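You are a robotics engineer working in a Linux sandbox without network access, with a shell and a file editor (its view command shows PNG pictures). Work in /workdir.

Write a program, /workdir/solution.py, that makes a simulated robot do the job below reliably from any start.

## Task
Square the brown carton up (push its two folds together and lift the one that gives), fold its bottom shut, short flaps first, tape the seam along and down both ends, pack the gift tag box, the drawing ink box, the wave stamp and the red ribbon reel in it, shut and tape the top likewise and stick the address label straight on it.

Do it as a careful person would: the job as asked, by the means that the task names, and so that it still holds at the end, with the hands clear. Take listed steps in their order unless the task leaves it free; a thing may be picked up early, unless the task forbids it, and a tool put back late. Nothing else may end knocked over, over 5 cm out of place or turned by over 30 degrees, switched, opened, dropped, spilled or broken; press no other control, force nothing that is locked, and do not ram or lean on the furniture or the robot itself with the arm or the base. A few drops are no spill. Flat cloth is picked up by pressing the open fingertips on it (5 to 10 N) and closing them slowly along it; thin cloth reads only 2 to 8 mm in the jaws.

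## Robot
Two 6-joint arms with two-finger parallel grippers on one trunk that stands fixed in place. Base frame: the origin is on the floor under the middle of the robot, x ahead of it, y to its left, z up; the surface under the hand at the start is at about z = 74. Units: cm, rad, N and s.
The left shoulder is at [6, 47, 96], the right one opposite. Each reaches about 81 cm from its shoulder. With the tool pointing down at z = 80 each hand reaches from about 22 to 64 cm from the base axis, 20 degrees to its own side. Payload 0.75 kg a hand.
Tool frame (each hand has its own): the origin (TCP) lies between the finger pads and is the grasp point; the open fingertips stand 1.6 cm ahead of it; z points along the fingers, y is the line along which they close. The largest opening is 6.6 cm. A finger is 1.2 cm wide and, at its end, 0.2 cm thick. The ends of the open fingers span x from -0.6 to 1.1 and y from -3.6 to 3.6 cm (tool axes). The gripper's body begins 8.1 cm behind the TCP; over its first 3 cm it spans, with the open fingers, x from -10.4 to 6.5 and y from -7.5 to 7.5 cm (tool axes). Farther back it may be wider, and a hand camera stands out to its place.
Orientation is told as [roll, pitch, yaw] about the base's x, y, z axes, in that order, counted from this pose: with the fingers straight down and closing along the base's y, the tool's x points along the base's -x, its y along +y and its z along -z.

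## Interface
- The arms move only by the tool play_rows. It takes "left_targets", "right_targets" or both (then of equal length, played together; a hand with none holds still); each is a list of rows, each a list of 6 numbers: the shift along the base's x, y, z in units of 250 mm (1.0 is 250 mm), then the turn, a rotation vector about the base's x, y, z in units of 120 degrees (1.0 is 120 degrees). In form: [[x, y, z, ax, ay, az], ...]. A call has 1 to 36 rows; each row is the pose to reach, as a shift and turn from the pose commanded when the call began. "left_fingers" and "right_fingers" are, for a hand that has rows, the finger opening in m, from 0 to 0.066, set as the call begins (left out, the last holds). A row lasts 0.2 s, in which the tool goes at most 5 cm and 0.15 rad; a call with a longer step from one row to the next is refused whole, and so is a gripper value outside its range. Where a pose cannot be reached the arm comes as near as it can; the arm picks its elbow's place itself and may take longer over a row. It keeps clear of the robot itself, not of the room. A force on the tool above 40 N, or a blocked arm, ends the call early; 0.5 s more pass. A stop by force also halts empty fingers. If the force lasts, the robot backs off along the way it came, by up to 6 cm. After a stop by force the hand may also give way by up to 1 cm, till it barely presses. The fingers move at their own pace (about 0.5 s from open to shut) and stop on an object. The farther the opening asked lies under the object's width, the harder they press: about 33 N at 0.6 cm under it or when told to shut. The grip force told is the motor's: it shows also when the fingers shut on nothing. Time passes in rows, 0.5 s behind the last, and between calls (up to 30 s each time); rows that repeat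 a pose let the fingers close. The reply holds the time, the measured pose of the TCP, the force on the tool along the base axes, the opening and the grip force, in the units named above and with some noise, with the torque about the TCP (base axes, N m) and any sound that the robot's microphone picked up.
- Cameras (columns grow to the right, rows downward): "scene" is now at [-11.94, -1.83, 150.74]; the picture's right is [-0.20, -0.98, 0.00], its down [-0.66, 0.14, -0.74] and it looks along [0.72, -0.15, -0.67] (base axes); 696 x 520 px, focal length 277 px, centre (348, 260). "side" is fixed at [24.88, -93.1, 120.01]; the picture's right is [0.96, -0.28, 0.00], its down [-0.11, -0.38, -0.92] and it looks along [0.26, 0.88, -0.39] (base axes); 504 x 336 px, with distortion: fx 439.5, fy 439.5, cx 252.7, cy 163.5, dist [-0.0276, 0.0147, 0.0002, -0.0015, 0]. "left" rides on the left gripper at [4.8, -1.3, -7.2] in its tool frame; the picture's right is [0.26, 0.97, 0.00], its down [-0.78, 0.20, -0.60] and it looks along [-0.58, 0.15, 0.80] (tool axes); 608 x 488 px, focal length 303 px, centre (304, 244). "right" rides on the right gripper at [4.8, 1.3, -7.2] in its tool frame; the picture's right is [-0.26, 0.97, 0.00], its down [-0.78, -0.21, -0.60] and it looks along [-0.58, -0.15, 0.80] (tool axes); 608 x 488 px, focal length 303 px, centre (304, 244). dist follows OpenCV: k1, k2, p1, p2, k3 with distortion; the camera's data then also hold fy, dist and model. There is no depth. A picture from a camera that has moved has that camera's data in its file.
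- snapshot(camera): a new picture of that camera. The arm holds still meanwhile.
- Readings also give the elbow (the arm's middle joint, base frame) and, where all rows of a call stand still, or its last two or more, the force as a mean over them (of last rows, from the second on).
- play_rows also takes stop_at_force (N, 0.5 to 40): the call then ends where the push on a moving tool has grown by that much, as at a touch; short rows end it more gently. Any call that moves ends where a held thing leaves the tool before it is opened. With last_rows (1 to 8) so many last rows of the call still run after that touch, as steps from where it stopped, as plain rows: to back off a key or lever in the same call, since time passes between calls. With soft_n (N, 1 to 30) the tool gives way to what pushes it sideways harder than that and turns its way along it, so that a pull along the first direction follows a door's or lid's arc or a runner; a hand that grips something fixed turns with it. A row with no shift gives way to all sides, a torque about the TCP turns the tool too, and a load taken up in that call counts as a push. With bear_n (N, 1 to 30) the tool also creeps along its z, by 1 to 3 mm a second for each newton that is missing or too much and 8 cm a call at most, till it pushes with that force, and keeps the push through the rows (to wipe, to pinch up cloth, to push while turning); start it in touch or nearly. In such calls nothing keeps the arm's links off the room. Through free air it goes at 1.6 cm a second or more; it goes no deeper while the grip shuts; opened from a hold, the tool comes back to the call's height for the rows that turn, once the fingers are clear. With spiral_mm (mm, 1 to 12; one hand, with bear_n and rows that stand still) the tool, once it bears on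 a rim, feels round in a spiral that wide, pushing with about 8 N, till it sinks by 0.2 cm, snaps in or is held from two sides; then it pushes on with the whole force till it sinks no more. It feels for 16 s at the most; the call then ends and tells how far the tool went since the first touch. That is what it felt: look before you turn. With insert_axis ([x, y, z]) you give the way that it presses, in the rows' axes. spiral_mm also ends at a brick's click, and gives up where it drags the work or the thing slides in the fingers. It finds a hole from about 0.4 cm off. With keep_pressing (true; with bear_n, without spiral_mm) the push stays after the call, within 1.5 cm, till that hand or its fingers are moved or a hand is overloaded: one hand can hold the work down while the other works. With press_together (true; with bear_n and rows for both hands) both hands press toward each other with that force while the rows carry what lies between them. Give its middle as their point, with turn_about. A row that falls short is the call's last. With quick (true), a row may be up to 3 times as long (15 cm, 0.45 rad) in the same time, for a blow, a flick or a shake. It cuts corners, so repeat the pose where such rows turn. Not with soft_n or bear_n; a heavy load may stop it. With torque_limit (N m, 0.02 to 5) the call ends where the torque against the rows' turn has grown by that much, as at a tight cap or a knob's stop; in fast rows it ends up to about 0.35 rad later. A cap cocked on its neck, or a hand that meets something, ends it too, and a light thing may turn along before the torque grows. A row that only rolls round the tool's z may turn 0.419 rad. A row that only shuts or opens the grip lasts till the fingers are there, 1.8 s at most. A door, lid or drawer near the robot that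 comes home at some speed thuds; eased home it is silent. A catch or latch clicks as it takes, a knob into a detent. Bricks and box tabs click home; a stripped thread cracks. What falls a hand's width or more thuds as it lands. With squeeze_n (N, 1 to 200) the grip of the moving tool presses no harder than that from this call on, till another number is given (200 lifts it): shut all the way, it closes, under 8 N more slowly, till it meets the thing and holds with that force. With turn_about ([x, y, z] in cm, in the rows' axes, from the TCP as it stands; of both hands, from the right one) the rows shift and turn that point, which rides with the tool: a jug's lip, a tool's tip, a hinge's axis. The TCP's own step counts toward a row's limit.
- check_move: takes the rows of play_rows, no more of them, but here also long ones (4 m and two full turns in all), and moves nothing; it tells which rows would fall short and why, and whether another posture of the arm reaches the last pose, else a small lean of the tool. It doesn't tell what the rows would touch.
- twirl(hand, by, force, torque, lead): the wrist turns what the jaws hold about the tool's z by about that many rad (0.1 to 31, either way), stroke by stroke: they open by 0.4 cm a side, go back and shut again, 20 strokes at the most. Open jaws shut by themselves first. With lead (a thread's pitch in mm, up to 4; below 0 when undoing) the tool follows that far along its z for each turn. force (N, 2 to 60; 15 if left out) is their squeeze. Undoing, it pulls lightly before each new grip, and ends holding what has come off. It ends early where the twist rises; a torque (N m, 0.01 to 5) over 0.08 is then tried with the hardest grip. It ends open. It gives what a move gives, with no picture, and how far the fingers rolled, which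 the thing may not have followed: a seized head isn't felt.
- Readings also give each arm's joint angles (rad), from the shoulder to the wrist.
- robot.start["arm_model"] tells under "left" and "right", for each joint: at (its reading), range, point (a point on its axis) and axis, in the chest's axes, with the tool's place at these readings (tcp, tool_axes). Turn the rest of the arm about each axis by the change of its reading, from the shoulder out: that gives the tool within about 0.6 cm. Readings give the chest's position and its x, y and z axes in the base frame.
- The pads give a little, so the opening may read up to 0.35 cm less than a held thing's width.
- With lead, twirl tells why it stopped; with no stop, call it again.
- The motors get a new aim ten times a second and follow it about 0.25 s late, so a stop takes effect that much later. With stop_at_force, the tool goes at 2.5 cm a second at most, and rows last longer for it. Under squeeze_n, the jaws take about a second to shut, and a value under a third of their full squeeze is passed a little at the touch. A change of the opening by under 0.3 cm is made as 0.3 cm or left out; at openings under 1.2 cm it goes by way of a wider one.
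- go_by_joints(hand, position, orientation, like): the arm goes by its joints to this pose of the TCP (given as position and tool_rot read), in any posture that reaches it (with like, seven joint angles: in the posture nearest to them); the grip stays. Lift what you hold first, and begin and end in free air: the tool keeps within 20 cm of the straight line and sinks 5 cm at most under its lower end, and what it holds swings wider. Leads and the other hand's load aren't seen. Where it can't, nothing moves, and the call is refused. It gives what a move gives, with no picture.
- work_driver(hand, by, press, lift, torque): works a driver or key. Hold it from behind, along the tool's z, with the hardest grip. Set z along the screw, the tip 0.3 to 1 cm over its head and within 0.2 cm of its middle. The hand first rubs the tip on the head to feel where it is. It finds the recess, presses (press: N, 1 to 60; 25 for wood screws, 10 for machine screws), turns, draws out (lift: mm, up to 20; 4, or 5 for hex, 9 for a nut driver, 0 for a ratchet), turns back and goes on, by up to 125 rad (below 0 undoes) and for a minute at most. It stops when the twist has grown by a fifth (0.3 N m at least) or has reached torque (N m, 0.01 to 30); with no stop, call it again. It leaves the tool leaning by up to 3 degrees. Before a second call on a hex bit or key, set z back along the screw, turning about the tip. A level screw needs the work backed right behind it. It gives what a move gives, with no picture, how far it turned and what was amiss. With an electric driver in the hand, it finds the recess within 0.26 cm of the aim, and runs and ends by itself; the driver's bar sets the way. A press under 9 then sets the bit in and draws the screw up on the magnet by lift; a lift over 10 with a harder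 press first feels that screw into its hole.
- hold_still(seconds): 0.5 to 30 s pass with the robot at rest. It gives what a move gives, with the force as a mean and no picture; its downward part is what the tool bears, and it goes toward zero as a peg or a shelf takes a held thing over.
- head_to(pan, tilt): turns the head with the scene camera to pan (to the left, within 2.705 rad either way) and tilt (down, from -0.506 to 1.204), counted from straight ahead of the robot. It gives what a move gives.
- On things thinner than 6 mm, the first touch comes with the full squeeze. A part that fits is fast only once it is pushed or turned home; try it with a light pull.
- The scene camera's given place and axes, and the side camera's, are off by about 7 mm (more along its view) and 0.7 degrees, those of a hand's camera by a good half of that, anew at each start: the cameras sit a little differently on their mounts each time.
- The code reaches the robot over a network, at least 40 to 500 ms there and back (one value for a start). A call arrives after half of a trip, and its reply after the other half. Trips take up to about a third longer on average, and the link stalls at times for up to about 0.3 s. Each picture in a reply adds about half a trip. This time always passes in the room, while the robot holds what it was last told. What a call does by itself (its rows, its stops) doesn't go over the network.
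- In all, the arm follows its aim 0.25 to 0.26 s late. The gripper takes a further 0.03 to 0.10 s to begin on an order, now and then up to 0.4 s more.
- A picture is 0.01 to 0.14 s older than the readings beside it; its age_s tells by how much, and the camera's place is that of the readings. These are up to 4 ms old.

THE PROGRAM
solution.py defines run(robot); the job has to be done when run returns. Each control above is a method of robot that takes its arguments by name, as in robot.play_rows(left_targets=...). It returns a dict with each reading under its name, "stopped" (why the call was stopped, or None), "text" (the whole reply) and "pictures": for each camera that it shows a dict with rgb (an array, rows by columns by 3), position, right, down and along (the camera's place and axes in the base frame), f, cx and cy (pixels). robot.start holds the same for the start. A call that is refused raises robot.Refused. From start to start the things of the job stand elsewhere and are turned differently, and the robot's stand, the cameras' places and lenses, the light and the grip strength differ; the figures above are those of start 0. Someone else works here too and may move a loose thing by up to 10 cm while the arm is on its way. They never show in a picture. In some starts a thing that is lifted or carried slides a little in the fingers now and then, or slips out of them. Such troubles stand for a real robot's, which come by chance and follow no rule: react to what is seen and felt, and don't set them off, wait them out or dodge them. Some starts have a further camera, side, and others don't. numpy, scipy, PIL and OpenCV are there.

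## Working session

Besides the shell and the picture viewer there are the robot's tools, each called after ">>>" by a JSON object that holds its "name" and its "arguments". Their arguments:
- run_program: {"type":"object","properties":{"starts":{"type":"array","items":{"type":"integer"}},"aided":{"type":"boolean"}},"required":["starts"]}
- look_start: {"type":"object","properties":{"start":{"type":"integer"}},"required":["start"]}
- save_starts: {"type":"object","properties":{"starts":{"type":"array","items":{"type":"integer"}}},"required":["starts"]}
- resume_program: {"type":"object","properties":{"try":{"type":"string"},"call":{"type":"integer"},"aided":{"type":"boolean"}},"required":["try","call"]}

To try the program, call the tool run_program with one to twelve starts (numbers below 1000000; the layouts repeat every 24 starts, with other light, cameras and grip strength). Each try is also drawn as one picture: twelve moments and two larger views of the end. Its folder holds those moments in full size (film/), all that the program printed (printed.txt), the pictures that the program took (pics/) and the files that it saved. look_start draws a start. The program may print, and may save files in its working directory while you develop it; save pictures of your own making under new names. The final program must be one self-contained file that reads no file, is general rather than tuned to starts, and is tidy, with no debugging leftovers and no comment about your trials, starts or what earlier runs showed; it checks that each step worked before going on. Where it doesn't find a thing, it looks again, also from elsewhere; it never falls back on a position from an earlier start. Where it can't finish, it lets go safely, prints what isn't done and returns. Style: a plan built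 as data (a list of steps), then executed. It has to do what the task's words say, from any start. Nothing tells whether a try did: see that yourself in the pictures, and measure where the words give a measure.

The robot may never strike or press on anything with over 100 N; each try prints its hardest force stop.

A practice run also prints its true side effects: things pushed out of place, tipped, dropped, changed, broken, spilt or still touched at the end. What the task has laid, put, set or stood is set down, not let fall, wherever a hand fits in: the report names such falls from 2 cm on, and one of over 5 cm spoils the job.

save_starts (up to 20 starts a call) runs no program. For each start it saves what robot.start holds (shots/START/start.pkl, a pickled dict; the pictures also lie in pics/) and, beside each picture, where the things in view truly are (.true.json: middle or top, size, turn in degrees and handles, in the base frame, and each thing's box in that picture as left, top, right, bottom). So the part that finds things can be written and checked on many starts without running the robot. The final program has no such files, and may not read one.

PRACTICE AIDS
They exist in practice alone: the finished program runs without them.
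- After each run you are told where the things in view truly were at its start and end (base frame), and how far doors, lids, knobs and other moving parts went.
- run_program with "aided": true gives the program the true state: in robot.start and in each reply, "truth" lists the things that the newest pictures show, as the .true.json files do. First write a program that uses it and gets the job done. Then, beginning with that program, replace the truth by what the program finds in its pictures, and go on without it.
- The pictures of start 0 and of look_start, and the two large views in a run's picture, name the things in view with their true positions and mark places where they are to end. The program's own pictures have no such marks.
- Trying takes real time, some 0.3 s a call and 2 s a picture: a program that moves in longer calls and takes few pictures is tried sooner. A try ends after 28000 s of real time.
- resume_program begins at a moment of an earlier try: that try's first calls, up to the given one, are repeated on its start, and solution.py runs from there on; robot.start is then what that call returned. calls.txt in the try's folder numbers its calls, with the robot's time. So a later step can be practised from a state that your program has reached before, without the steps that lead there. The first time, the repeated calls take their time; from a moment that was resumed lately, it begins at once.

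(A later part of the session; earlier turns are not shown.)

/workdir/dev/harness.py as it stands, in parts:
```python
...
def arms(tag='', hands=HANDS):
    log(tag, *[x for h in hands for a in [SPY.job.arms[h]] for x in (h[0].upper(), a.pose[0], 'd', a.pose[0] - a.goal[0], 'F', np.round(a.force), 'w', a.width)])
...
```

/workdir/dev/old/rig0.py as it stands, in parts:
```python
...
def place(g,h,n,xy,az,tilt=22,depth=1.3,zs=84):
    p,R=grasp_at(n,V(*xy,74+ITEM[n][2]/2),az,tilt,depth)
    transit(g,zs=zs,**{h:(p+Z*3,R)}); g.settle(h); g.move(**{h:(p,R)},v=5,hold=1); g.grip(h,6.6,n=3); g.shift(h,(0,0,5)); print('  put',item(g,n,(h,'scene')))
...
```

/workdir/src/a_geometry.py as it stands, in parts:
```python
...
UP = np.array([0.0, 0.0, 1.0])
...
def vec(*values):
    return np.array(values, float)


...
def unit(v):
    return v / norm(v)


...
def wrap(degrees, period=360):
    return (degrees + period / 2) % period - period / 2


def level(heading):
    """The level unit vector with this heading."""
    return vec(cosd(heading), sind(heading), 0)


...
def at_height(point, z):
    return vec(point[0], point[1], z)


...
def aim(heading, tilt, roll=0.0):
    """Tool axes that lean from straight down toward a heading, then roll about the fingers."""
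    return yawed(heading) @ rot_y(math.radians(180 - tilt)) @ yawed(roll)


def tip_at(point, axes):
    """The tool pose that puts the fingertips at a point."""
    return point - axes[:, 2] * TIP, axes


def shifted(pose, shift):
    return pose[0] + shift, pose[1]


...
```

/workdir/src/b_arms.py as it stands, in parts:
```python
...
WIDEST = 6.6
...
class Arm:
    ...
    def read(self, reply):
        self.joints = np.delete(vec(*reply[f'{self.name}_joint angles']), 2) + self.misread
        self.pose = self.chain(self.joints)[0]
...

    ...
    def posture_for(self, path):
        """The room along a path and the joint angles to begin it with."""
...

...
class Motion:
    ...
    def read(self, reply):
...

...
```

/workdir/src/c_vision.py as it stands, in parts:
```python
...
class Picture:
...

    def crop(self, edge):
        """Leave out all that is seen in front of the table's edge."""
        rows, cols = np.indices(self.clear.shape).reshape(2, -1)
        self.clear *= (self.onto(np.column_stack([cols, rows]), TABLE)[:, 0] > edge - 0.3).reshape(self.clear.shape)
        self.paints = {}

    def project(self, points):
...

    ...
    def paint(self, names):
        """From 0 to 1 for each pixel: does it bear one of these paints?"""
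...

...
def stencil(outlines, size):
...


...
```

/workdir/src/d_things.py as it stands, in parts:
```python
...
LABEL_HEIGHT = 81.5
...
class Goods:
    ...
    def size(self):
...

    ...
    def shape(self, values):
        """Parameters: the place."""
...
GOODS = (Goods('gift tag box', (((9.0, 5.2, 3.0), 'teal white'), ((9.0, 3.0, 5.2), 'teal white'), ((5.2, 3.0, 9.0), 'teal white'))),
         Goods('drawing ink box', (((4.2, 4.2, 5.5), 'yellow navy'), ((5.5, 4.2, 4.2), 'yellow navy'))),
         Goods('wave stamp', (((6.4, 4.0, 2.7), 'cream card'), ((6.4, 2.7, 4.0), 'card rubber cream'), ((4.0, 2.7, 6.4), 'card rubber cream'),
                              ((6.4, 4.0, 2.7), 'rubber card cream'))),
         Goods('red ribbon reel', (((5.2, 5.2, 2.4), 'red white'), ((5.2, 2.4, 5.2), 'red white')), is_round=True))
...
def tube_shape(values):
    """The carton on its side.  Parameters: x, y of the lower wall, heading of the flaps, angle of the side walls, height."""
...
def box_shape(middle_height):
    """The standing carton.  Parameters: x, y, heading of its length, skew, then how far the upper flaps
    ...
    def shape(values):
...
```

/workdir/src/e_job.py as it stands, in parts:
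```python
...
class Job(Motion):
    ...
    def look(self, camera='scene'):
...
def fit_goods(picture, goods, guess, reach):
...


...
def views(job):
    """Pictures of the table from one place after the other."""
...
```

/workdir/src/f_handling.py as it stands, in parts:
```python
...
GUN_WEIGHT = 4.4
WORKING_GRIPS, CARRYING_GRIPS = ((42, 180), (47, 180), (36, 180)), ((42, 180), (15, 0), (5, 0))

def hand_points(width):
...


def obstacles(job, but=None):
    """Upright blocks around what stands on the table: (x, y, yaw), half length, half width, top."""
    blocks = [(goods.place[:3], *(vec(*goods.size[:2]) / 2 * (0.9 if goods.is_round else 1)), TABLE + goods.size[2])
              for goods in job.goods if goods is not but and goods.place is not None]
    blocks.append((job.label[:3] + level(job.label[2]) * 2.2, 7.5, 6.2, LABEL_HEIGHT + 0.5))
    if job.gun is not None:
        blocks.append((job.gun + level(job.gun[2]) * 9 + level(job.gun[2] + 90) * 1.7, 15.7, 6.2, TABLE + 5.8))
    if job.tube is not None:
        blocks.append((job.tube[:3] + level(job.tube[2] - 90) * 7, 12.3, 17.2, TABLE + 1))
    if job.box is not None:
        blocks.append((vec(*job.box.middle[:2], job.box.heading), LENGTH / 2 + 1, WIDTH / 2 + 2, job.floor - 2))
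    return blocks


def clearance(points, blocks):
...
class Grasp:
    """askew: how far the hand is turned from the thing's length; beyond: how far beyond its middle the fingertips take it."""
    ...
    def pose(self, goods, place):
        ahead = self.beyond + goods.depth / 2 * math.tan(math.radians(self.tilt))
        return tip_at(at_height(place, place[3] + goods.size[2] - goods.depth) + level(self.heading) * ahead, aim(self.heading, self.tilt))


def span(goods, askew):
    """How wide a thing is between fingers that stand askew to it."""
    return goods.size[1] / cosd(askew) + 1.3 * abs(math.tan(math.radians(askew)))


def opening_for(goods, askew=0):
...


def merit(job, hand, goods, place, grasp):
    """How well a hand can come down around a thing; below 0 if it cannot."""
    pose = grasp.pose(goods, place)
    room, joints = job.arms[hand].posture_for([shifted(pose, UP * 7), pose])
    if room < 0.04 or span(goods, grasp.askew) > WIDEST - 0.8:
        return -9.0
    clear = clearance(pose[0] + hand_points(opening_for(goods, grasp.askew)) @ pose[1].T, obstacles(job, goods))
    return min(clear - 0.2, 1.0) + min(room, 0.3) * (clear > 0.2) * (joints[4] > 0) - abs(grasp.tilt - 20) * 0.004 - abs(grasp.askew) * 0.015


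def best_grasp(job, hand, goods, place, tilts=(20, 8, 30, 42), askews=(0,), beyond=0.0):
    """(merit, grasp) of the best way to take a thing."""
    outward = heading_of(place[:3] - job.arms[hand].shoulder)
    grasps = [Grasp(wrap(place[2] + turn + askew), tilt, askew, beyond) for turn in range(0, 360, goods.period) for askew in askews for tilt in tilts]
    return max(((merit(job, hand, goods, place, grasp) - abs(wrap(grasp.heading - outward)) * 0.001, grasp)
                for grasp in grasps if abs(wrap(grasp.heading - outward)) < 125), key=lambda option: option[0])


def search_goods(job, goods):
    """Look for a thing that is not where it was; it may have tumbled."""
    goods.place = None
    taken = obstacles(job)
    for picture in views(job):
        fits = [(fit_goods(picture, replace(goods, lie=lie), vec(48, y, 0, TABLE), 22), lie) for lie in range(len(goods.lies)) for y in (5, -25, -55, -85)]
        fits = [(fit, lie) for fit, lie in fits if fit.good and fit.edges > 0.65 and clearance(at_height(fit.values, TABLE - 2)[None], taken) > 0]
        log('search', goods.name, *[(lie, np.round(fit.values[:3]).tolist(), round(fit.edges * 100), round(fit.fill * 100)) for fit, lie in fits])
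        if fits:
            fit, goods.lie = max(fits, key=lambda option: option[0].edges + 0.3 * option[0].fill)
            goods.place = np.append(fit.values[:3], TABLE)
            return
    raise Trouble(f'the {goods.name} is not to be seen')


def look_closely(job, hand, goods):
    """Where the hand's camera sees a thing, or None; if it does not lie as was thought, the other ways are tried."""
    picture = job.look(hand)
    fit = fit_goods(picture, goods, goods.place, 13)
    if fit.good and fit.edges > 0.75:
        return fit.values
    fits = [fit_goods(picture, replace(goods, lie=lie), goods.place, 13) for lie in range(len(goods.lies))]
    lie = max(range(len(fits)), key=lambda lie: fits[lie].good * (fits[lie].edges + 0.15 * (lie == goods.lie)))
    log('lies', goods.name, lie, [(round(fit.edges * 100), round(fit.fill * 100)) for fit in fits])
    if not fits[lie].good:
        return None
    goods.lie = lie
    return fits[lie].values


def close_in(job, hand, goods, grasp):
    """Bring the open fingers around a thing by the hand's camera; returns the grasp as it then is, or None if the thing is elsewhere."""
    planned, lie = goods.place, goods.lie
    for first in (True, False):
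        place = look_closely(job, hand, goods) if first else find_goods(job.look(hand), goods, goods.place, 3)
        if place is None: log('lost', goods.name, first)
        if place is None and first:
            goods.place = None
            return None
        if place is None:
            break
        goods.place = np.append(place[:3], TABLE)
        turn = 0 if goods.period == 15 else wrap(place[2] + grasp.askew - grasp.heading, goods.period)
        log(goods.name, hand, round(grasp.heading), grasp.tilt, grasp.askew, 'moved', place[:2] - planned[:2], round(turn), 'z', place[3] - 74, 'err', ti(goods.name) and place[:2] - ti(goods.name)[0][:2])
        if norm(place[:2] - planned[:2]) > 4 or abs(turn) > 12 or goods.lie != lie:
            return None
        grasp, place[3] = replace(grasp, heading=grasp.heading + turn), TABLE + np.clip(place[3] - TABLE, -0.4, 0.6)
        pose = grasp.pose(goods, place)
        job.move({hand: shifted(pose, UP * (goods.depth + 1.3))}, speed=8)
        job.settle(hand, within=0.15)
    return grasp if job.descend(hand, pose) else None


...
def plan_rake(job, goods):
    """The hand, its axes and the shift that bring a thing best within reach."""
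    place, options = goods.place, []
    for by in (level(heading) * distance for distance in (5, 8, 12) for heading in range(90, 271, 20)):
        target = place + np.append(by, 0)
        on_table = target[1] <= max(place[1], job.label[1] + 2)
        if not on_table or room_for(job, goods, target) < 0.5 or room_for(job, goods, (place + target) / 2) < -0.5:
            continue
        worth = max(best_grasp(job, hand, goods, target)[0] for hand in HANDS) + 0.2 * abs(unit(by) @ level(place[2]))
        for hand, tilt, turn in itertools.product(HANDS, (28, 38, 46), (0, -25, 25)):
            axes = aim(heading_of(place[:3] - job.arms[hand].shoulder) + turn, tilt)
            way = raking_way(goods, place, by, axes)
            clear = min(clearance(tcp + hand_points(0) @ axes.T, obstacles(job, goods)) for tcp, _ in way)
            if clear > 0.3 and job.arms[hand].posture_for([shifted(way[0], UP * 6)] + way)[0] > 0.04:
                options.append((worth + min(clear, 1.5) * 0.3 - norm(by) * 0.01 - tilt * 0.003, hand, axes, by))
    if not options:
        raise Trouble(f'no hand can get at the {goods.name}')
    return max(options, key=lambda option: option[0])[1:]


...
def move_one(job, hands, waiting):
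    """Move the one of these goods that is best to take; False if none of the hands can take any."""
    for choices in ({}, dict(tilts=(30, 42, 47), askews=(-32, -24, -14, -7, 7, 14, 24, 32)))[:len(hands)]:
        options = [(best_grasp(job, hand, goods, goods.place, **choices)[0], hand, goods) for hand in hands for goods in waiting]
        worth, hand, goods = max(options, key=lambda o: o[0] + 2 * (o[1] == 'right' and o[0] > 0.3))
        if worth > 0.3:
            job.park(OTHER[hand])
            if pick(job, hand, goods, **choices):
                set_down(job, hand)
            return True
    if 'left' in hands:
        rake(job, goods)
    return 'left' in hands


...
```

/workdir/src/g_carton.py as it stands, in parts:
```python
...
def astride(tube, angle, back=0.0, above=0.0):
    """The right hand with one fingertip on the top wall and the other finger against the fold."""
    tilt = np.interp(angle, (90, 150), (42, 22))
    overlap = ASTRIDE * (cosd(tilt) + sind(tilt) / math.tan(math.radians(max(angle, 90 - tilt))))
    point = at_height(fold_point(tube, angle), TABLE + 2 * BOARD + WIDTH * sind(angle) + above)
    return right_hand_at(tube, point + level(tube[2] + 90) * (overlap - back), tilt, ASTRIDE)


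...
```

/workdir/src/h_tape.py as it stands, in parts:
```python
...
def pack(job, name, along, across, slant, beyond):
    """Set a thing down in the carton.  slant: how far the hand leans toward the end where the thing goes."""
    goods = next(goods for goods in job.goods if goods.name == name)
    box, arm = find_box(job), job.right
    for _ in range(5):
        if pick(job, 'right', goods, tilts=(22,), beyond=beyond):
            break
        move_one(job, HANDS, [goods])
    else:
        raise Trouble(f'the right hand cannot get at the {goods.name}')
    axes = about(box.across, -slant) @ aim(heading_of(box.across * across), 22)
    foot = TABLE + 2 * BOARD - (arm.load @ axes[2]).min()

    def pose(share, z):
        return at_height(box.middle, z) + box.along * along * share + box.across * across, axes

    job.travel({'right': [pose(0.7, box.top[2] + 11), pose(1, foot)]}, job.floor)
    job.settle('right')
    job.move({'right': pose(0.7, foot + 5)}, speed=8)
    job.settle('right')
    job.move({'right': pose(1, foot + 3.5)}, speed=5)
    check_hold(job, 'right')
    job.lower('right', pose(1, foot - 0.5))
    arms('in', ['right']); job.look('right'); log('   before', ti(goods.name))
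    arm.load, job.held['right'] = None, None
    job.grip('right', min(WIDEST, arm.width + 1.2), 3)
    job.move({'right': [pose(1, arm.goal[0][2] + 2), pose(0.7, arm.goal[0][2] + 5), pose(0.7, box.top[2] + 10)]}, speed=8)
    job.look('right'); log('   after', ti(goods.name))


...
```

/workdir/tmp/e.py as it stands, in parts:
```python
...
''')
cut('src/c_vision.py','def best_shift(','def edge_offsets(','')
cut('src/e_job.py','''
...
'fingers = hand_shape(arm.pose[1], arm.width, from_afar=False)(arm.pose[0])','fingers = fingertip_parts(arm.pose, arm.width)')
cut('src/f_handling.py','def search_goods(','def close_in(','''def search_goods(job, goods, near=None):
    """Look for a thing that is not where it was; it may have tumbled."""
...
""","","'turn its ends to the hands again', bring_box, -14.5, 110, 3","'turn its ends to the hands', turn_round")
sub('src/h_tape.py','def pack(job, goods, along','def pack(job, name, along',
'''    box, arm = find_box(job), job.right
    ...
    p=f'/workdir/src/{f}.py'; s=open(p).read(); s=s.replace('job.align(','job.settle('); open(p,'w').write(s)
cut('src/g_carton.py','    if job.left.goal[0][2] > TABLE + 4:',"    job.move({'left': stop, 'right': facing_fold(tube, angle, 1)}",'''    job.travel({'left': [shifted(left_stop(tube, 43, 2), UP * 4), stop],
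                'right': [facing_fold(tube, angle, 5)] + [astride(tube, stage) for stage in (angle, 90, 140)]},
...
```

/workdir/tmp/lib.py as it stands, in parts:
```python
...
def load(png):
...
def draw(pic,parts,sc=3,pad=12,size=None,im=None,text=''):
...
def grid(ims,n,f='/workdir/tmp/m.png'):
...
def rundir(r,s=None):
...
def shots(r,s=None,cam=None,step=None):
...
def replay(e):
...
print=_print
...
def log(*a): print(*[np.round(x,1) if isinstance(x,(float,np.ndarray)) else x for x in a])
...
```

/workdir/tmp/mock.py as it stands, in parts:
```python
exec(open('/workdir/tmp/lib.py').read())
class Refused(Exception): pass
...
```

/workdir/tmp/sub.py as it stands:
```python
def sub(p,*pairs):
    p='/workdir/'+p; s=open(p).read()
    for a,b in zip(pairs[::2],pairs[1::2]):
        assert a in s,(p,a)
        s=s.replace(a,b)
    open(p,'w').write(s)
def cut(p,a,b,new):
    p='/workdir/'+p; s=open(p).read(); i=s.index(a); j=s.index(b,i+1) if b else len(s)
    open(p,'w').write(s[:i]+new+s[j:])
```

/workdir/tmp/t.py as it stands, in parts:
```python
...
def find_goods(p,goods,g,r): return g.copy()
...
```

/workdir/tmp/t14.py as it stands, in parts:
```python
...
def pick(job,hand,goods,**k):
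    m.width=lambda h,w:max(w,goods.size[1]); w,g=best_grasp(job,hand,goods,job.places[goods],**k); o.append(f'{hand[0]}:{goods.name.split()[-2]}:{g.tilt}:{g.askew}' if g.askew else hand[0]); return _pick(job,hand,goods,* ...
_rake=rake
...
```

View /workdir/tmp/m.png

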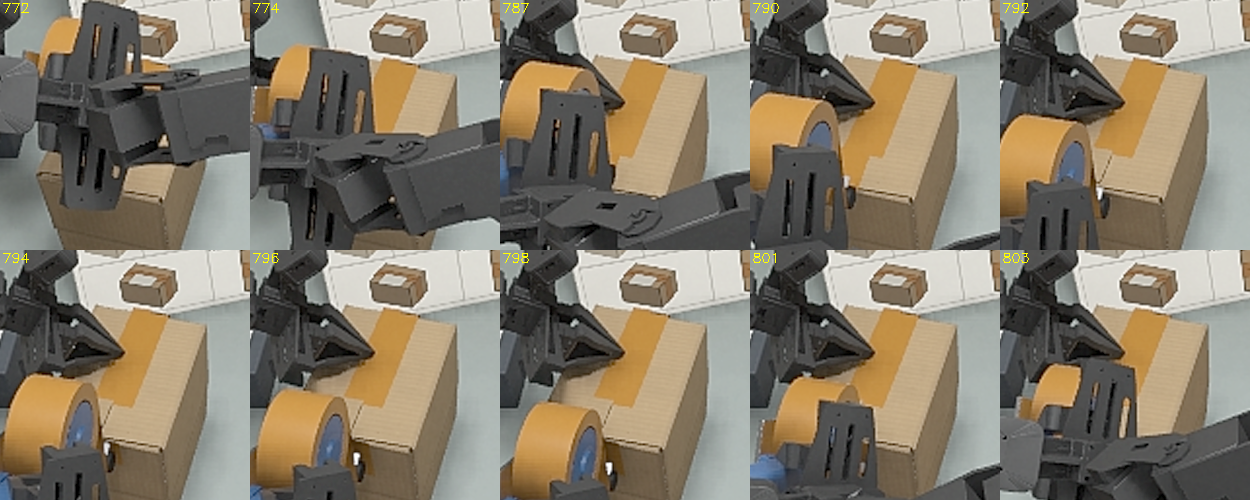

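```bash
cd /workdir; for d in runs/075_start16 runs/078_start16; do echo $d; awk '/stage -8 1.3/{f=1} /stage -11.8|#/{f=0} f' $d/log.txt | grep -v 'part \|felt' | sed 's/gun est.*TRUE/T/; s/ bank.*lean/ l/; s/ w 2.*//' | awk '{$1="";printf "%s", $0; if ($2=="T") print ""}' | cut -c1-120; done; d=runs/078_start16;  awk '/stage 14.5 -6/{f=1} /stage 9 1.3/{f=0} f' $d/log.txt | grep -v 'part \|felt' | sed 's/gun est.*TRUE/T/; s/ bank.*lean/ l/; s/ w 2.*//' | awk '{$1="";printf "%s", $0; if ($2=="T") print ""}' | cut -c1-120; grep '^[0-9]* tape' runs/07[5-9]*/log.txt; ls runs/079_start16/film | head -20
```

```text
runs/075_start16
 stage -8 1.3 46 T [-7.3 -1. 1.4] l 48 F [2. -4. -1.] -0.2 -0.2
 stage -10.5 1 49 T [-9.7 -0.8 1.8] l 51 F [3. -4. -4.] 0.1 0.1
 stage -13.2 0.6 52 T [-12.4 -0.6 1.7] l 54 F [3. -4. -4.] 0.1 0.2
 stage -13 -1.5 55 T [-12. -0.6 -0.4] l 58 F [0. 0. -2.] 0.1 0.1
 stage -11.6 -3 57 T [-11.7 -0.4 -2.1] l 57 F [-6. -0. -2.] 0.1 0.2
 stage -11.6 -4.8 58 T [-11.7 -0.2 -4.2] l 57 F [-5. -0. -2.] 0.0 0.1
 stage -11.6 -6.6 58 T [-11.6 -0.3 -5.7] l 58 F [-5. 0. -2.] 0.0 0.0
 stage -11.6 -6.6 44 T [-11.7 -0.3 -6.4] l 43 F [-7. 5. -5.] -0.1 -0.2
 heard snap stage -11.6 -6.6 36 T [-12.1 -0.4 -6.1] l 36 F [-8. 5. -3.] -0.0 -0.0
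 box [42.5 -9. -24.8 1.8 97. 86.2 85.8 90.] 0.9 0.9 1.0 TRUE c [43.9 -9. 86.1] ex -24.0 ez [0.0, 0.0, -1.0] th 88 bb90 f
runs/078_start16
 stage -8 1.3 46 ODD 1062 snapshot {'taken': ''} T [-7.1 -0.8 1.2] l 48 F [3. -5. -0.] 0.2 0.5
 ODD 1063 play_rows {"left joints allow a turn about the tool's z of": '[1.396, -4.712]'} ODD 1064 play_rows {"left join
 ODD 1074 play_rows {"right joints allow a turn about the tool's z of": '[2.094, -3.84]'} stage -13.2 0.6 52 ODD 1075 sn
 ODD 1076 play_rows {"right joints allow a turn about the tool's z of": '[2.094, -3.84]'} stage -13 -1.5 55 ODD 1077 sna
 ODD 1078 play_rows {"right joints allow a turn about the tool's z of": '[2.094, -4.014]'} stage -11.6 -3 57 ODD 1079 sn
 ODD 1080 play_rows {"right joints allow a turn about the tool's z of": '[1.92, -4.014]'} stage -11.6 -4.8 58 ODD 1081 s
 ODD 1082 play_rows {"right joints allow a turn about the tool's z of": '[1.92, -4.014]'} heard rip, snap, rip stage -11
 ODD 1084 play_rows {"right joints allow a turn about the tool's z of": '[1.92, -4.014]'} stage -11.6 -6.6 44 ODD 1085 s
 ODD 1086 play_rows {"right joints allow a turn about the tool's z of": '[1.92, -4.014]'} heard snap stage -11.6 -6.6 36
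 ODD 1088 play_rows {"right joints allow a turn about the tool's z of": '[1.92, -4.014]'}
 stage 14.5 -6 0 ODD 1023 snapshot {'taken': ''} T [12.7 -0.7 -5.] l -1 F [-5. -5. -4.] -0.0 -0.3
 ODD 1024 play_rows {"right joints allow a turn about the tool's z of": '[4.014, -2.094]'} stage 11.6 -6 0 ODD 1025 snap
 ODD 1026 play_rows {"right joints allow a turn about the tool's z of": '[3.84, -2.094]'} heard snap, rip stage 11.6 -4 
 ODD 1028 play_rows {"right joints allow a turn about the tool's z of": '[3.84, -2.094]'} stage 11.6 -2 6 ODD 1029 snaps
 ODD 1030 play_rows {"right joints allow a turn about the tool's z of": '[3.84, -2.094]'} stage 11.6 0 9 ODD 1031 snapsh
 ODD 1032 play_rows {"right joints allow a turn about the tool's z of": '[3.84, -2.269]'} stage 11.9 2.2 12 ODD 1033 sna
 ODD 1034 play_rows {"right joints allow a turn about the tool's z of": '[3.665, -2.443]'} stage 9.5 2.2 17 ODD 1035 sna
 ODD 1036 play_rows {"right joints allow a turn about the tool's z of": '[3.665, -2.443]'}
runs/075_start16/log.txt:801 tape 0.1 0.1 0.1 0.1 0.0 0.0 -0.1 | 0.0 None None None None
runs/078_start16/log.txt:1435 tape 0.0 -0.0 0.0 0.1 0.1 None None | None None None None None
00_1282s.png
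01_1350s.png
02_1422s.png
03_1435s.png
04_1435s.png
05_1443s.png
06_1443s.png
07_1456s.png
08_1479s.png
09_1485s.png
10_1530s.png
11_1541s.png
```

```bash
cd /workdir; d=runs/083_start12; awk '$1>=255 && $1<=392' $d/log.txt | cut -c1-190 | head -24; echo; d=runs/083_start19; awk '$1>=235 && $1<=300' $d/log.txt | cut -c1-190 | head -14;  awk '$2>=257 && $2<=268' $d/trace.txt | cut -c1-150
```

```text
256 gift tag box right 125 20 0 moved [0.2 -0.1] 0 z -0.3 err [0.3 0.2]
262 gift tag box right 125 20 0 moved [1.7 7.2] 0 z -0.3 err [0.3 0.3]
270 gift tag box left -55 20 0 moved [0.1 -0.1] 0 z -0.1 err [0.5 0.3]
275 gift tag box left -55 20 0 moved [0.1 -0.] 0 z 0.1 err [0.4 0.3]
285 width 5.1
302 gift tag box right 125 20 0 moved [-0.5 0.5] 0 z -0.3 err [0.3 0.2]
304 gift tag box right 125 20 0 moved [-0.5 0.4] 0 z -0.3 err [0.3 0.1]
311 width 5.1
334 rake wave stamp left [52.2 5. 90.2 74.] [52.4 4.6 89.3 73.7] [-6.9 4. 0.] (array([51.7, 4.8, 75.3]), -90.0, 0)
342 felt left 0.5 0.16
355 lies wave stamp 0 [(0, 0), (97, 93), (59, 76), (46, 78)]
355 lost wave stamp True
360 search wave stamp (0, [49.0, 6.0, 91.0], 81, 60)
363 lies wave stamp 0 [(0, 0), (40, 95), (30, 97), (29, 74)]
363 lost wave stamp True
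366 search wave stamp (0, [49.0, 6.0, 91.0], 83, 60)
369 lies wave stamp 0 [(0, 0), (42, 95), (32, 97), (34, 76)]
369 lost wave stamp True
372 search wave stamp (0, [49.0, 6.0, 91.0], 83, 60)
375 lies wave stamp 0 [(0, 0), (43, 95), (33, 96), (33, 75)]
375 lost wave stamp True
378 search wave stamp (0, [49.0, 6.0, 91.0], 83, 60)
381 lies wave stamp 0 [(0, 0), (40, 95), (30, 97), (30, 75)]
381 lost wave stamp True

237 width 4.2
254 drawing ink box right 39 20 0 moved [-0. 0.6] 1 z -0.6 err [0.2 0.6]
258 lost drawing ink box False
266 width 0.0
266 TROUBLE in move the other goods aside : the drawing ink box is not rightly in the fingers (0.0 cm) ['move_aside:1323', 'move_one:1308', 'pick:1182']
272 drawing ink box right 39 20 0 moved [7.8 1.5] 0 z -0.6 err [0.4 0.3]
273 drawing ink box right 40 42 0 moved [-0. 0.2] 0 z -0.4 err [0.4 0.5]
278 drawing ink box right 40 42 0 moved [-0.2 -0.1] 0 z -0.4 err [0.2 0.3]
287 width 4.2
194 257 close_in>settle>stay R [42.9 1.5 81.9] d[-0.2 -0.1 -0.3] F[1 4 0] w6.09
195 258 close_in>settle>stay R [42.9 1.5 81.9] d[-0.1 -0 -0.1] F[-4 -6 0] w6.09
197 259 close_in>descend>move R [42.9 1.5 81 ] d[0.1 0.1 0.5] F[1 2 3] w6.09
198 260 close_in>descend>move R [42.9 1.5 80.1] d[0.2 -0 -0.1] F[0 1 3] w6.09
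199 261 close_in>descend>move R [42.9 1.5 79.1] d[0.1 -0.2 -0.1] F[-1 2 2] w6.09
200 262 close_in>descend>move R [42.9 1.5 78.2] d[0.1 -0.2 -0.1] F[1 0 1] w6.09
201 266 pick>grip>stay R [42.9 1.5 78.2] d[-0 -0.4 -0.5] F[-3 -4 2] w0.0
202 267 attempt>recover>stay L [31 27 103] d[-0.4 0.2 -0 ] F[2 -2 -0] w6.05 R [42.9 1.5 78.2] d[0 -0.4 -0.4] F[-2 -4 1] w0.0
203 268 recover>shift>move R [42.4 1 82.1] d[0.1 -0.5 -0.9] F[4 6 -3] w0.0
```

```bash
cd /workdir; cat > tmp/e2.py <<'E'
exec(open('/workdir/tmp/lib.py').read())
ims=[]
for e in [e for e in shots(83,12) if 330<e['t']<365]:
    job,pic=replay(e); t=e['truth'].get('wave stamp'); print(e['t'],e['camera'],t and (t['centre'],t['yaw'],t['tilt']))
    g=replace(GOODS[2],lie=int(e['t']>340)); f=fit_goods(pic,g,vec(48,6,90,74),13); print('  ',f.values,round(f.edges,2),round(f.fill,2),round(f.shown,2))
    ims+=[draw(pic,g.shape(f.values),size=200,pad=40,text=str(round(e['t']))),draw(pic,g.shape(f.values),size=200,pad=40,im=pic.paint(g.lies[g.lie][1]))]
grid(ims[::2]+ims[1::2],len(ims)//2)
E
python3 tmp/e2.py;  awk '$2>=334 && $2<=350' runs/083_start12/trace.txt | cut -c1-150
```

```text
333.8 left ([51.7, 4.8, 75.3], -90.0, 0)
   [52.36  4.62 89.35 73.72] 1.0 0.85 1.0
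355.0 right ([47.9, 5.9, 76.0], -97.0, 90)
   [ 48.29   6.   260.61  73.78] 0.97 0.93 0.3
360.0 scene ([47.9, 5.9, 76.0], -97.0, 90)
   [ 47.44  -6.8  108.87  74.  ] 0.45 0.9 0.98
363.2 left ([47.9, 5.9, 76.0], -97.0, 90)
   [ 48.25  -5.18 198.84  74.05] 0.4 0.95 0.99
233 334 rake>settle>stay L [50.1 7.1 85.5] d[-0.3 0.2 -0.6] F[-2 2 -1] w5.11
235 336 move_one>rake>move L [52.5 4.8 80.5] d[-0.1 0.3 0 ] F[-6 4 2] w1.92
236 337 rake>settle>stay L [52.5 4.8 80.5] d[0.2 0.1 0.1] F[-6 5 1] w0.0
237 338 rake>settle>stay L [52.5 4.8 80.5] d[0.1 -0.1 0.2] F[-1 1 1] w0.0
238 339 press>feel>move L [52.5 4.8 79.4] d[0.2 -0.2 0.2] F[-2 1 1] w0.0
239 340 press>feel>move L [52.5 4.8 79 ] d[0.2 -0.2 0.2] F[-1 1 2] w0.0
240 341 press>feel>move L [52.5 4.8 78.5] d[0.2 -0.2 0.1] F[-1 2 2] w0.0
241 342 press>feel>move L [52.5 4.8 77.9] d[0.3 -0.3 0.6] F[-4 2 7] w0.0
242 344 drag>press>move L [52.5 4.8 78.5] d[0.3 -0.3 0 ] F[5 -3 6] w0.0
243 346 rake>drag>move L [45.6 8.8 78.5] d[-0.7 0.4 -1.5] F[6 -4 -4] w0.0
244 347 rake>drag>move L [45.6 8.8 81 ] d[-0.6 0.3 -1.1] F[2 -1 -4] w0.0
245 348 travel>lift>move L [45.6 8.8 84.6] d[-0.4 0.1 -0.8] F[0 -1 -2] w0.0
246 350 move_one>park>travel L [31 27 103] d[0.2 -0.4 -0.1] F[3 -3 1] w0.0
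```

View /workdir/tmp/m.png

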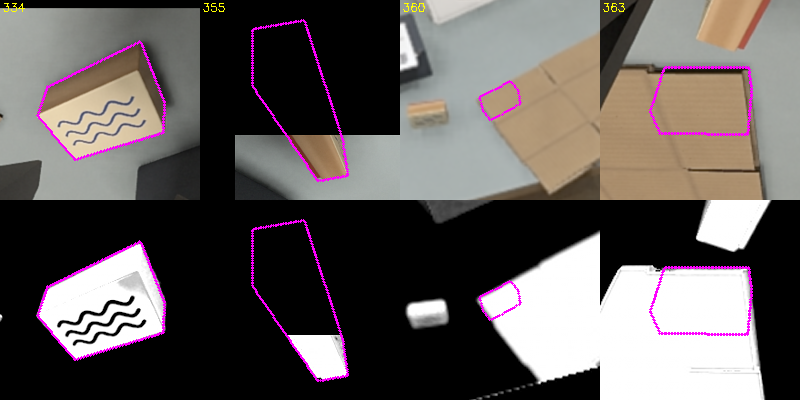

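```bash
cd /workdir; for d in runs/08[23]_*; do grep -A3 ' rake ' $d/log.txt | grep -v 'felt\|width\|^--' | cut -c1-150 | sed "s/^/${d:5:3}-${d:14} /"; done | head -40; sed -i 's/job.places\[goods\]/goods.place/' tmp/t14.py; sed -n 20,40p tmp/t14.py | cut -c1-220; python3 tmp/t14.py 2>&1 | cut -c1-200
```

```text
082-1 214 rake wave stamp right [62.5 -5.2 163.3 74.] [63. -4.9 163. 73.4] [-0. -12. 0.] (array([62.5, -5.3, 75.3]), -18.0, 0)
082-1 234 lost wave stamp 13
082-1 242 wave stamp right 18 42 32 moved [0.1 -0.] -1 z -0.3 err [0.2 0.1]
082-10 238 rake wave stamp left [51.9 9.4 74.6 74.] [52.1 8.7 72.8 73.5] [-7.7 -9.2 0.] (array([52.2, 9.1, 75.3]), -107.0, 0)
082-10 261 wave stamp right 73 20 0 moved [3. 4.6] 7 z -0.5 err [-0.2 0.5]
082-10 263 wave stamp right 80 42 0 moved [-0.3 -0.2] 0 z -0.2 err [-0.5 0.4]
082-12 250 rake wave stamp left [52.2 4.9 90.2 74.] [52.3 4.7 89.4 73.8] [-5.1 6.1 0.] (array([51.7, 4.8, 75.3]), -90.0, 0)
082-12 267 wave stamp left -91 8 0 moved [4.6 -6.1] 8 z -0.4 err [0.7 -0.5]
082-12 271 rake wave stamp left [51.8 4.7 97. 74.] [51.8 5.1 96.2 73.7] [-5.1 6.1 0.] (array([51.1, 5.2, 75.3]), -83.0, 0)
082-12 285 wave stamp left -84 20 0 moved [3.5 -4.5] 2 z -0.7 err [0.8 -0.7]
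082-12 287 wave stamp left -82 8 0 moved [-0.2 0.4] 0 z -0.2 err [0.6 -0.3]
082-14 297 rake wave stamp right [53. -3.4 132.1 74.] [51.9 0.4 284. 73.8] [-7.7 9.2 0.] (array([51.6, -0.1, 75.3]), -77.0, 0)
082-14 323 wave stamp left -76 20 0 moved [6.7 -8.1] 1 z -0.3 err [0.4 -0.4]
082-14 326 wave stamp left -75 30 0 moved [-0.3 0.2] 0 z -0.1 err [0.2 -0.2]
083-1 213 rake wave stamp right [62.6 -5.3 163.4 74.] [63. -4.9 162.7 73.4] [-0. -12. 0.] (array([62.5, -5.3, 75.3]), -18.0, 0)
083-1 229 lies wave stamp 3 [(100, 92), (48, 99), (27, 82), (62, 100)]
083-1 229 wave stamp right -17 30 0 moved [-8.1 -7.] -57 z -0.0 err [-7.3 -18.]
083-10 227 rake wave stamp left [51.8 9.4 73.3 74.] [52. 8.7 73. 73.5] [-7.7 -9.2 0.] (array([52.2, 9.1, 75.3]), -107.0, 0)
083-10 248 wave stamp right 73 20 0 moved [3.1 4.5] 10 z -0.5 err [-0.3 0.6]
083-10 250 wave stamp right 83 42 0 moved [-0.3 -0.2] 0 z -0.2 err [-0.6 0.4]
083-12 334 rake wave stamp left [52.2 5. 90.2 74.] [52.4 4.6 89.3 73.7] [-6.9 4. 0.] (array([51.7, 4.8, 75.3]), -90.0, 0)
083-12 355 lies wave stamp 0 [(0, 0), (97, 93), (59, 76), (46, 78)]
083-12 355 lost wave stamp True
083-14 293 rake wave stamp right [53. -3.4 131.4 74.] [51.9 0.7 282.4 73.8] [-7.7 9.2 0.] (array([51.6, 0.1, 75.3]), -78.0, 0)
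083-14 300 wave stamp left -78 30 0 moved [-0.1 -0.8] -1 z -0.1 err [0.2 -0.2]
083-14 308 wave stamp left -78 30 0 moved [-0.1 -0.8] 0 z -0.1 err [0.2 -0.2]
        job.park(); m.width=lambda h,w:max(w,2.1); home=job.gun; park_gun(job); o.append(job.gun_grip)
        move_aside(job,('right',)); job.tube=vec(max(42.5,job.edge+8.5),FLAT_Y,FLAT_HEADING,2,TABLE); move_aside(job,HANDS)
        m.width=lambda h,w:max(w,2.1); return_gun(job); o.append((job.gun_grip,round(job.gun[2]-home[2])))
    except Trouble as e: o+=[e,[f.name+':'+str(f.lineno) for f in traceback.extract_tb(e.__traceback__)][1:]]
    print(s,*o,m.gbj,round(time.time()-t0))
0 0.41 0.41 0.63 0.59 0.75 1.06 0.93 0.67 (15, 0) r r r l r ((42, 180), 10) 0 1
1 (15, 0) r r r RAKE wave stamp r ((42, 180), 10) 0 1
2 (15, 0) r r r r ((42, 180), 10) 0 0
3 (42, 180) r l r l r l r ((42, 180), 0) 0 1
4 (15, 0) r r l r l r ((42, 180), 10) 0 1
5 (15, 0) r r l r l r ((42, 180), 5) 0 1
6 (15, 0) r r l r l r ((42, 180), 10) 0 1
7 (15, 0) r r r l r ((42, 180), 10) 0 1
8 (15, 0) r r r l r ((42, 180), 10) 0 1
9 (42, 180) r r l r r:wave:42:-14 ((42, 180), 0) 0 1
10 (15, 0) r r l r RAKE wave stamp r ((42, 180), 10) 0 1
11 (15, 0) r r l r l r ((42, 180), 10) 0 1
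12 (15, 0) r r l r RAKE wave stamp r ((42, 180), 10) 0 1
13 (42, 180) r r r l r ((42, 180), 0) 0 1
14 (15, 0) r r l r RAKE wave stamp l r ((42, 180), 10) 0 1
15 (15, 0) r r r l r ((42, 180), 10) 0 1
16 (15, 0) l r l r l r l r ((42, 180), 10) 0 1
17 (15, 0) r r l r l r ((42, 180), 10) 0 1
18 (15, 0) r r r l r ((42, 180), 10) 2 1
19 (15, 0) l r l r l r l:wave:30:-14 r ((42, 180), 10) 0 1
20 (15, 0) l r l r l r l r ((42, 180), 10) 0 1
21 (15, 0) r l r l r l r ((42, 180), 10) 0 1
22 (15, 0) r r r l r ((42, 180), 10) 0 1
23 (15, 0) r l r l r r:wave:42:7 ((42, 180), 10) 0 1
```

```bash
cd /workdir; python3 - <<'E'
import sys; sys.path.insert(0,'tmp')
from sub import sub,cut
f='src/f_handling.py'
sub(f,"    blocks.append((job.label[:3] + level(job.label[2]) * 2.2, 7.5, 6.2, LABEL_HEIGHT + 0.5))\n",
"    blocks += [(job.label[:3], 5.7, 4.0, LABEL_HEIGHT + 0.4), (job.label[:3] + level(job.label[2]) * 3.1, 6.6, 6.1, LABEL_HEIGHT + 0.4)]\n")
sub(f,"""        ahead = self.beyond + goods.depth / 2 * math.tan(math.radians(self.tilt))
        return tip_at(at_height(place, place[3] + goods.size[2] - goods.depth) + level(self.heading) * ahead, aim(self.heading, self.tilt))""",
"""        ahead = level(self.heading - self.askew) * self.beyond + level(self.heading) * goods.depth / 2 * tand(self.tilt)
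        return tip_at(at_height(place, place[3] + goods.size[2] - goods.depth) + ahead, aim(self.heading, self.tilt))""")
sub(f,"1.3 * abs(math.tan(math.radians(askew)))","1.3 * abs(tand(askew))")
sub(f,"""    pose = grasp.pose(goods, place)
    room, joints = job.arms[hand].posture_for([shifted(pose, UP * 7), pose])
    if room < 0.04 or span(goods, grasp.askew) > WIDEST - 0.8:
        return -9.0
    clear = clearance(pose[0] + hand_points(opening_for(goods, grasp.askew)) @ pose[1].T, obstacles(job, goods))
    return min(clear - 0.2, 1.0) + min(room, 0.3) * (clear > 0.2) * (joints[4] > 0) - abs(grasp.tilt - 20) * 0.004 - abs(grasp.askew) * 0.015
""","""    pose = grasp.pose(goods, place)
    overhang = abs(grasp.beyond) + goods.size[1] / 2 * abs(tand(grasp.askew)) - goods.size[0] / 2
    room, joints = job.arms[hand].posture_for([shifted(pose, UP * 7), pose])
    if room < 0.04 or span(goods, grasp.askew) > WIDEST - 0.8 or overhang > -0.7:
        return -9.0
    points = pose[0] + hand_points(opening_for(goods, grasp.askew)) @ pose[1].T
    clear = min(clearance(points + UP * rise, obstacles(job, goods)) for rise in (0, 2.5, 5))
    awkward = abs(grasp.tilt - 20) * 0.004 + abs(grasp.askew) * 0.015 + abs(grasp.beyond) * 0.05
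    return min(clear - 0.2, 1.0) + min(room, 0.3) * (clear > 0.2) * (joints[4] > 0) - awkward
""")
sub(f,"askews=(0,), beyond=0.0):","askews=(0,), beyonds=(0,)):")
sub(f,"""    grasps = [Grasp(wrap(place[2] + turn + askew), tilt, askew, beyond) for turn in range(0, 360, goods.period) for askew in askews for tilt in tilts]
""","""    grasps = [Grasp(wrap(place[2] + turn + askew), tilt, askew, beyond)
              for turn, tilt, askew, beyond in itertools.product(range(0, 360, goods.period), tilts, askews, beyonds)]
""")
sub(f,"""    for choices in ({}, dict(tilts=(30, 42, 47), askews=(-32, -24, -14, -7, 7, 14, 24, 32)))[:len(hands)]:
""","""    for choices in GRASP_CHOICES if 'left' in hands else GRASP_CHOICES[:1]:
""")
sub(f,"WORKING_GRIPS, CARRYING_GRIPS =","""GRASP_CHOICES = ({}, dict(tilts=(-8, 8, 30, 42, 47), beyonds=(-1.8, 1.8)),
                 dict(tilts=(0, 15, 30, 42, 47), askews=(-32, -24, -14, 14, 24, 32), beyonds=(-1.2, 0, 1.2)))
WORKING_GRIPS, CARRYING_GRIPS =""")
sub('src/h_tape.py',"beyond=beyond):","beyonds=(beyond,)):")
E
sed -n 1,75p src/a_geometry.py; sed -i 's/f.{hand\[0\]}:{goods.name.split()\[-2\]}:{g.tilt}:{g.askew}. if g.askew/f"{hand[0]}:{goods.name.split()[-2]}:{g.tilt}:{g.askew}:{g.beyond}:{w:.2f}" if k/' tmp/t14.py
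```

```text
"""Square up, fold, tape, pack, shut and label a carton with two arms.

Lengths are in cm and forces in N.  Headings, tilts and flap angles are in degrees, joint angles in rad.
"""
import itertools
import math
import re
from dataclasses import dataclass, field, replace

import cv2
import numpy as np
from scipy.optimize import least_squares
from scipy.spatial.transform import Rotation

# ---------------------------------------------------------------- geometry

UP = np.array([0.0, 0.0, 1.0])
NONE = np.zeros(3)
TABLE = 74.0
TOOL_DOWN = np.diag([-1.0, 1.0, -1.0])
TIP = 1.6


class Trouble(Exception):
    """A step did not go as planned."""


def vec(*values):
    return np.array(values, float)


def norm(v):
    return float(np.linalg.norm(v))


def unit(v):
    return v / norm(v)


def sind(degrees):
    return math.sin(math.radians(degrees))


def cosd(degrees):
    return math.cos(math.radians(degrees))


def wrap(degrees, period=360):
    return (degrees + period / 2) % period - period / 2


def level(heading):
    """The level unit vector with this heading."""
    return vec(cosd(heading), sind(heading), 0)


def heading_of(v):
    return math.degrees(math.atan2(v[1], v[0]))


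def at_height(point, z):
    return vec(point[0], point[1], z)


def rot_y(a):
    c, s = math.cos(a), math.sin(a)
    return np.array([[c, 0, s], [0, 1.0, 0], [-s, 0, c]])


def rot_z(a):
    c, s = math.cos(a), math.sin(a)
    return np.array([[c, -s, 0], [s, c, 0], [0, 0, 1.0]])


def yawed(degrees):
```

```bash
cd /workdir; python3 - <<'E'
import sys; sys.path.insert(0,'tmp')
from sub import sub,cut
sub('src/a_geometry.py',"def wrap(degrees, period=360):","def tand(degrees):\n    return math.tan(math.radians(degrees))\n\n\ndef wrap(degrees, period=360):")
sub('src/g_carton.py',"math.tan(math.radians(max(angle, 90 - tilt)))","tand(max(angle, 90 - tilt))")
E
python3 tmp/t14.py 2>&1 | cut -c1-200 | grep 'RAKE\|:'
```

```text
1 (15, 0) r r r r:wave:42:32:0:0.46 ((42, 180), 10) 0 1
9 (42, 180) r r l r r:wave:42:0:-1.8:0.82 ((42, 180), 0) 0 1
10 (15, 0) r r l r r:wave:47:-14:-1.2:0.68 ((42, 180), 10) 0 1
12 (15, 0) r r l r r:wave:42:-14:-1.2:0.73 ((42, 180), 10) 0 1
14 (15, 0) r r l r RAKE wave stamp l r ((42, 180), 10) 0 1
19 (15, 0) l r l r l r l:wave:30:-14:0:0.78 r ((42, 180), 10) 0 1
23 (15, 0) r l r l r r:wave:42:0:-1.8:0.68 ((42, 180), 10) 0 1
```

```bash
cd /workdir; python3 - <<'E'
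import sys; sys.path.insert(0,'tmp')
from sub import sub,cut
f='src/f_handling.py'
sub(f,"+ 0.2 * abs(unit(by) @ level(place[2]))","+ 0.5 * abs(unit(by) @ level(place[2]))")
sub(f,'''def search_goods(job, goods):
    """Look for a thing that is not where it was; it may have tumbled."""
    goods.place = None
    taken = obstacles(job)
    for picture in views(job):
''','''def without_carton(job, picture):
    """The picture with the carton left out, which is as brown as the stamp."""
    box = job.box
    picture.hide(tube_shape(job.tube) if box is None else box_shape(box.middle[2])(vec(*box.middle[:2], box.heading, box.skew, *box.folds)))
    return picture


def search_goods(job, goods):
    """Look for a thing that is not where it was; it may have tumbled."""
    goods.place = None
    taken = obstacles(job)
    for picture in (without_carton(job, picture) for picture in views(job)):
''')
sub(f,"""    picture = job.look(hand)
    fit = fit_goods(picture, goods, goods.place, 13)
""","""    picture = without_carton(job, job.look(hand))
    fit = fit_goods(picture, goods, goods.place, 13)
""")
sub(f,"""        place = look_closely(job, hand, goods) if first else find_goods(job.look(hand), goods, goods.place, 3)
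        if place is None: log('lost', goods.name, first)
        if place is None and first:
            goods.place = None
            return None
        if place is None:
            break
""","""        place = None if first else find_goods(job.look(hand), goods, goods.place, 3)
        if place is None and (place := look_closely(job, hand, goods)) is None:
            log('lost', goods.name, first)
            goods.place = None
            return None
""")
sub('src/c_vision.py','''    def crop(self, edge):''','''    def hide(self, parts):
        """Leave out where these parts of a shape are seen; those behind the camera are passed over."""
        outlines = [self.project(part) for _, part in parts if ((part - self.eye) @ self.axes[:, 2]).max() > 2]
        self.clear *= 1 - stencil(outlines, self.clear.shape)
        self.paints = {}

    def crop(self, edge):''')
E
grep -h 'lost' runs/08[23]*/log.txt | cut -c1-60 | sort -k2 | awk '{$1="";print}' | uniq -c
cat > tmp/e3.py <<'E'
exec(open('/workdir/tmp/lib.py').read())
ims=[]
for r in (76,77,78):
    d=rundir(r); S=pickle.load(open(d+'/shots.pkl','rb')); fs=sorted((f for f in glob.glob(d+'/pics/*.png') if not f.split('/')[-1].startswith('000')),key=lambda f:int(f.split('/')[-1].split('_')[0]))
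    L=[(e,f) for e,f in zip(S,fs[-len(S):]) if 'pack' in e['step'] and e['camera']=='right']
    print(r,[(round(e['t']),e['step'][9:13]) for e,f in L])
    last={e['step']:f for e,f in L}
    if r==77: ims=[cv2.resize(cv2.rotate(cv2.imread(f),cv2.ROTATE_180),(304,244),interpolation=cv2.INTER_AREA) for f in last.values()]
grid(ims,4)
E
python3 tmp/e3.py
```

```text
      1  lost drawing ink box False
      1  lost gift tag box False
      1  lost red ribbon reel 3
      1  lost red ribbon reel False
     16  lost wave stamp 13
     22  lost wave stamp True
76 [(893, 'gift'), (898, 'gift'), (929, 'gift'), (934, 'gift'), (944, 'draw'), (948, 'draw'), (978, 'draw'), (982, 'draw'), (991, 'wave'), (995, 'wave'), (1004, 'wave'), (1009, 'wave'), (1040, 'wave'), (1044, 'wave'), (1053, 'red '), (1058, 'red '), (1086, 'red '), (1091, 'red ')]
77 []
78 []Traceback (most recent call last):
  File "/workdir/tmp/e3.py", line 9, in <module>
    grid(ims,4)
    ~~~~^^^^^^^
  File "<string>", line 25, in grid
ValueError: max() iterable argument is empty
```

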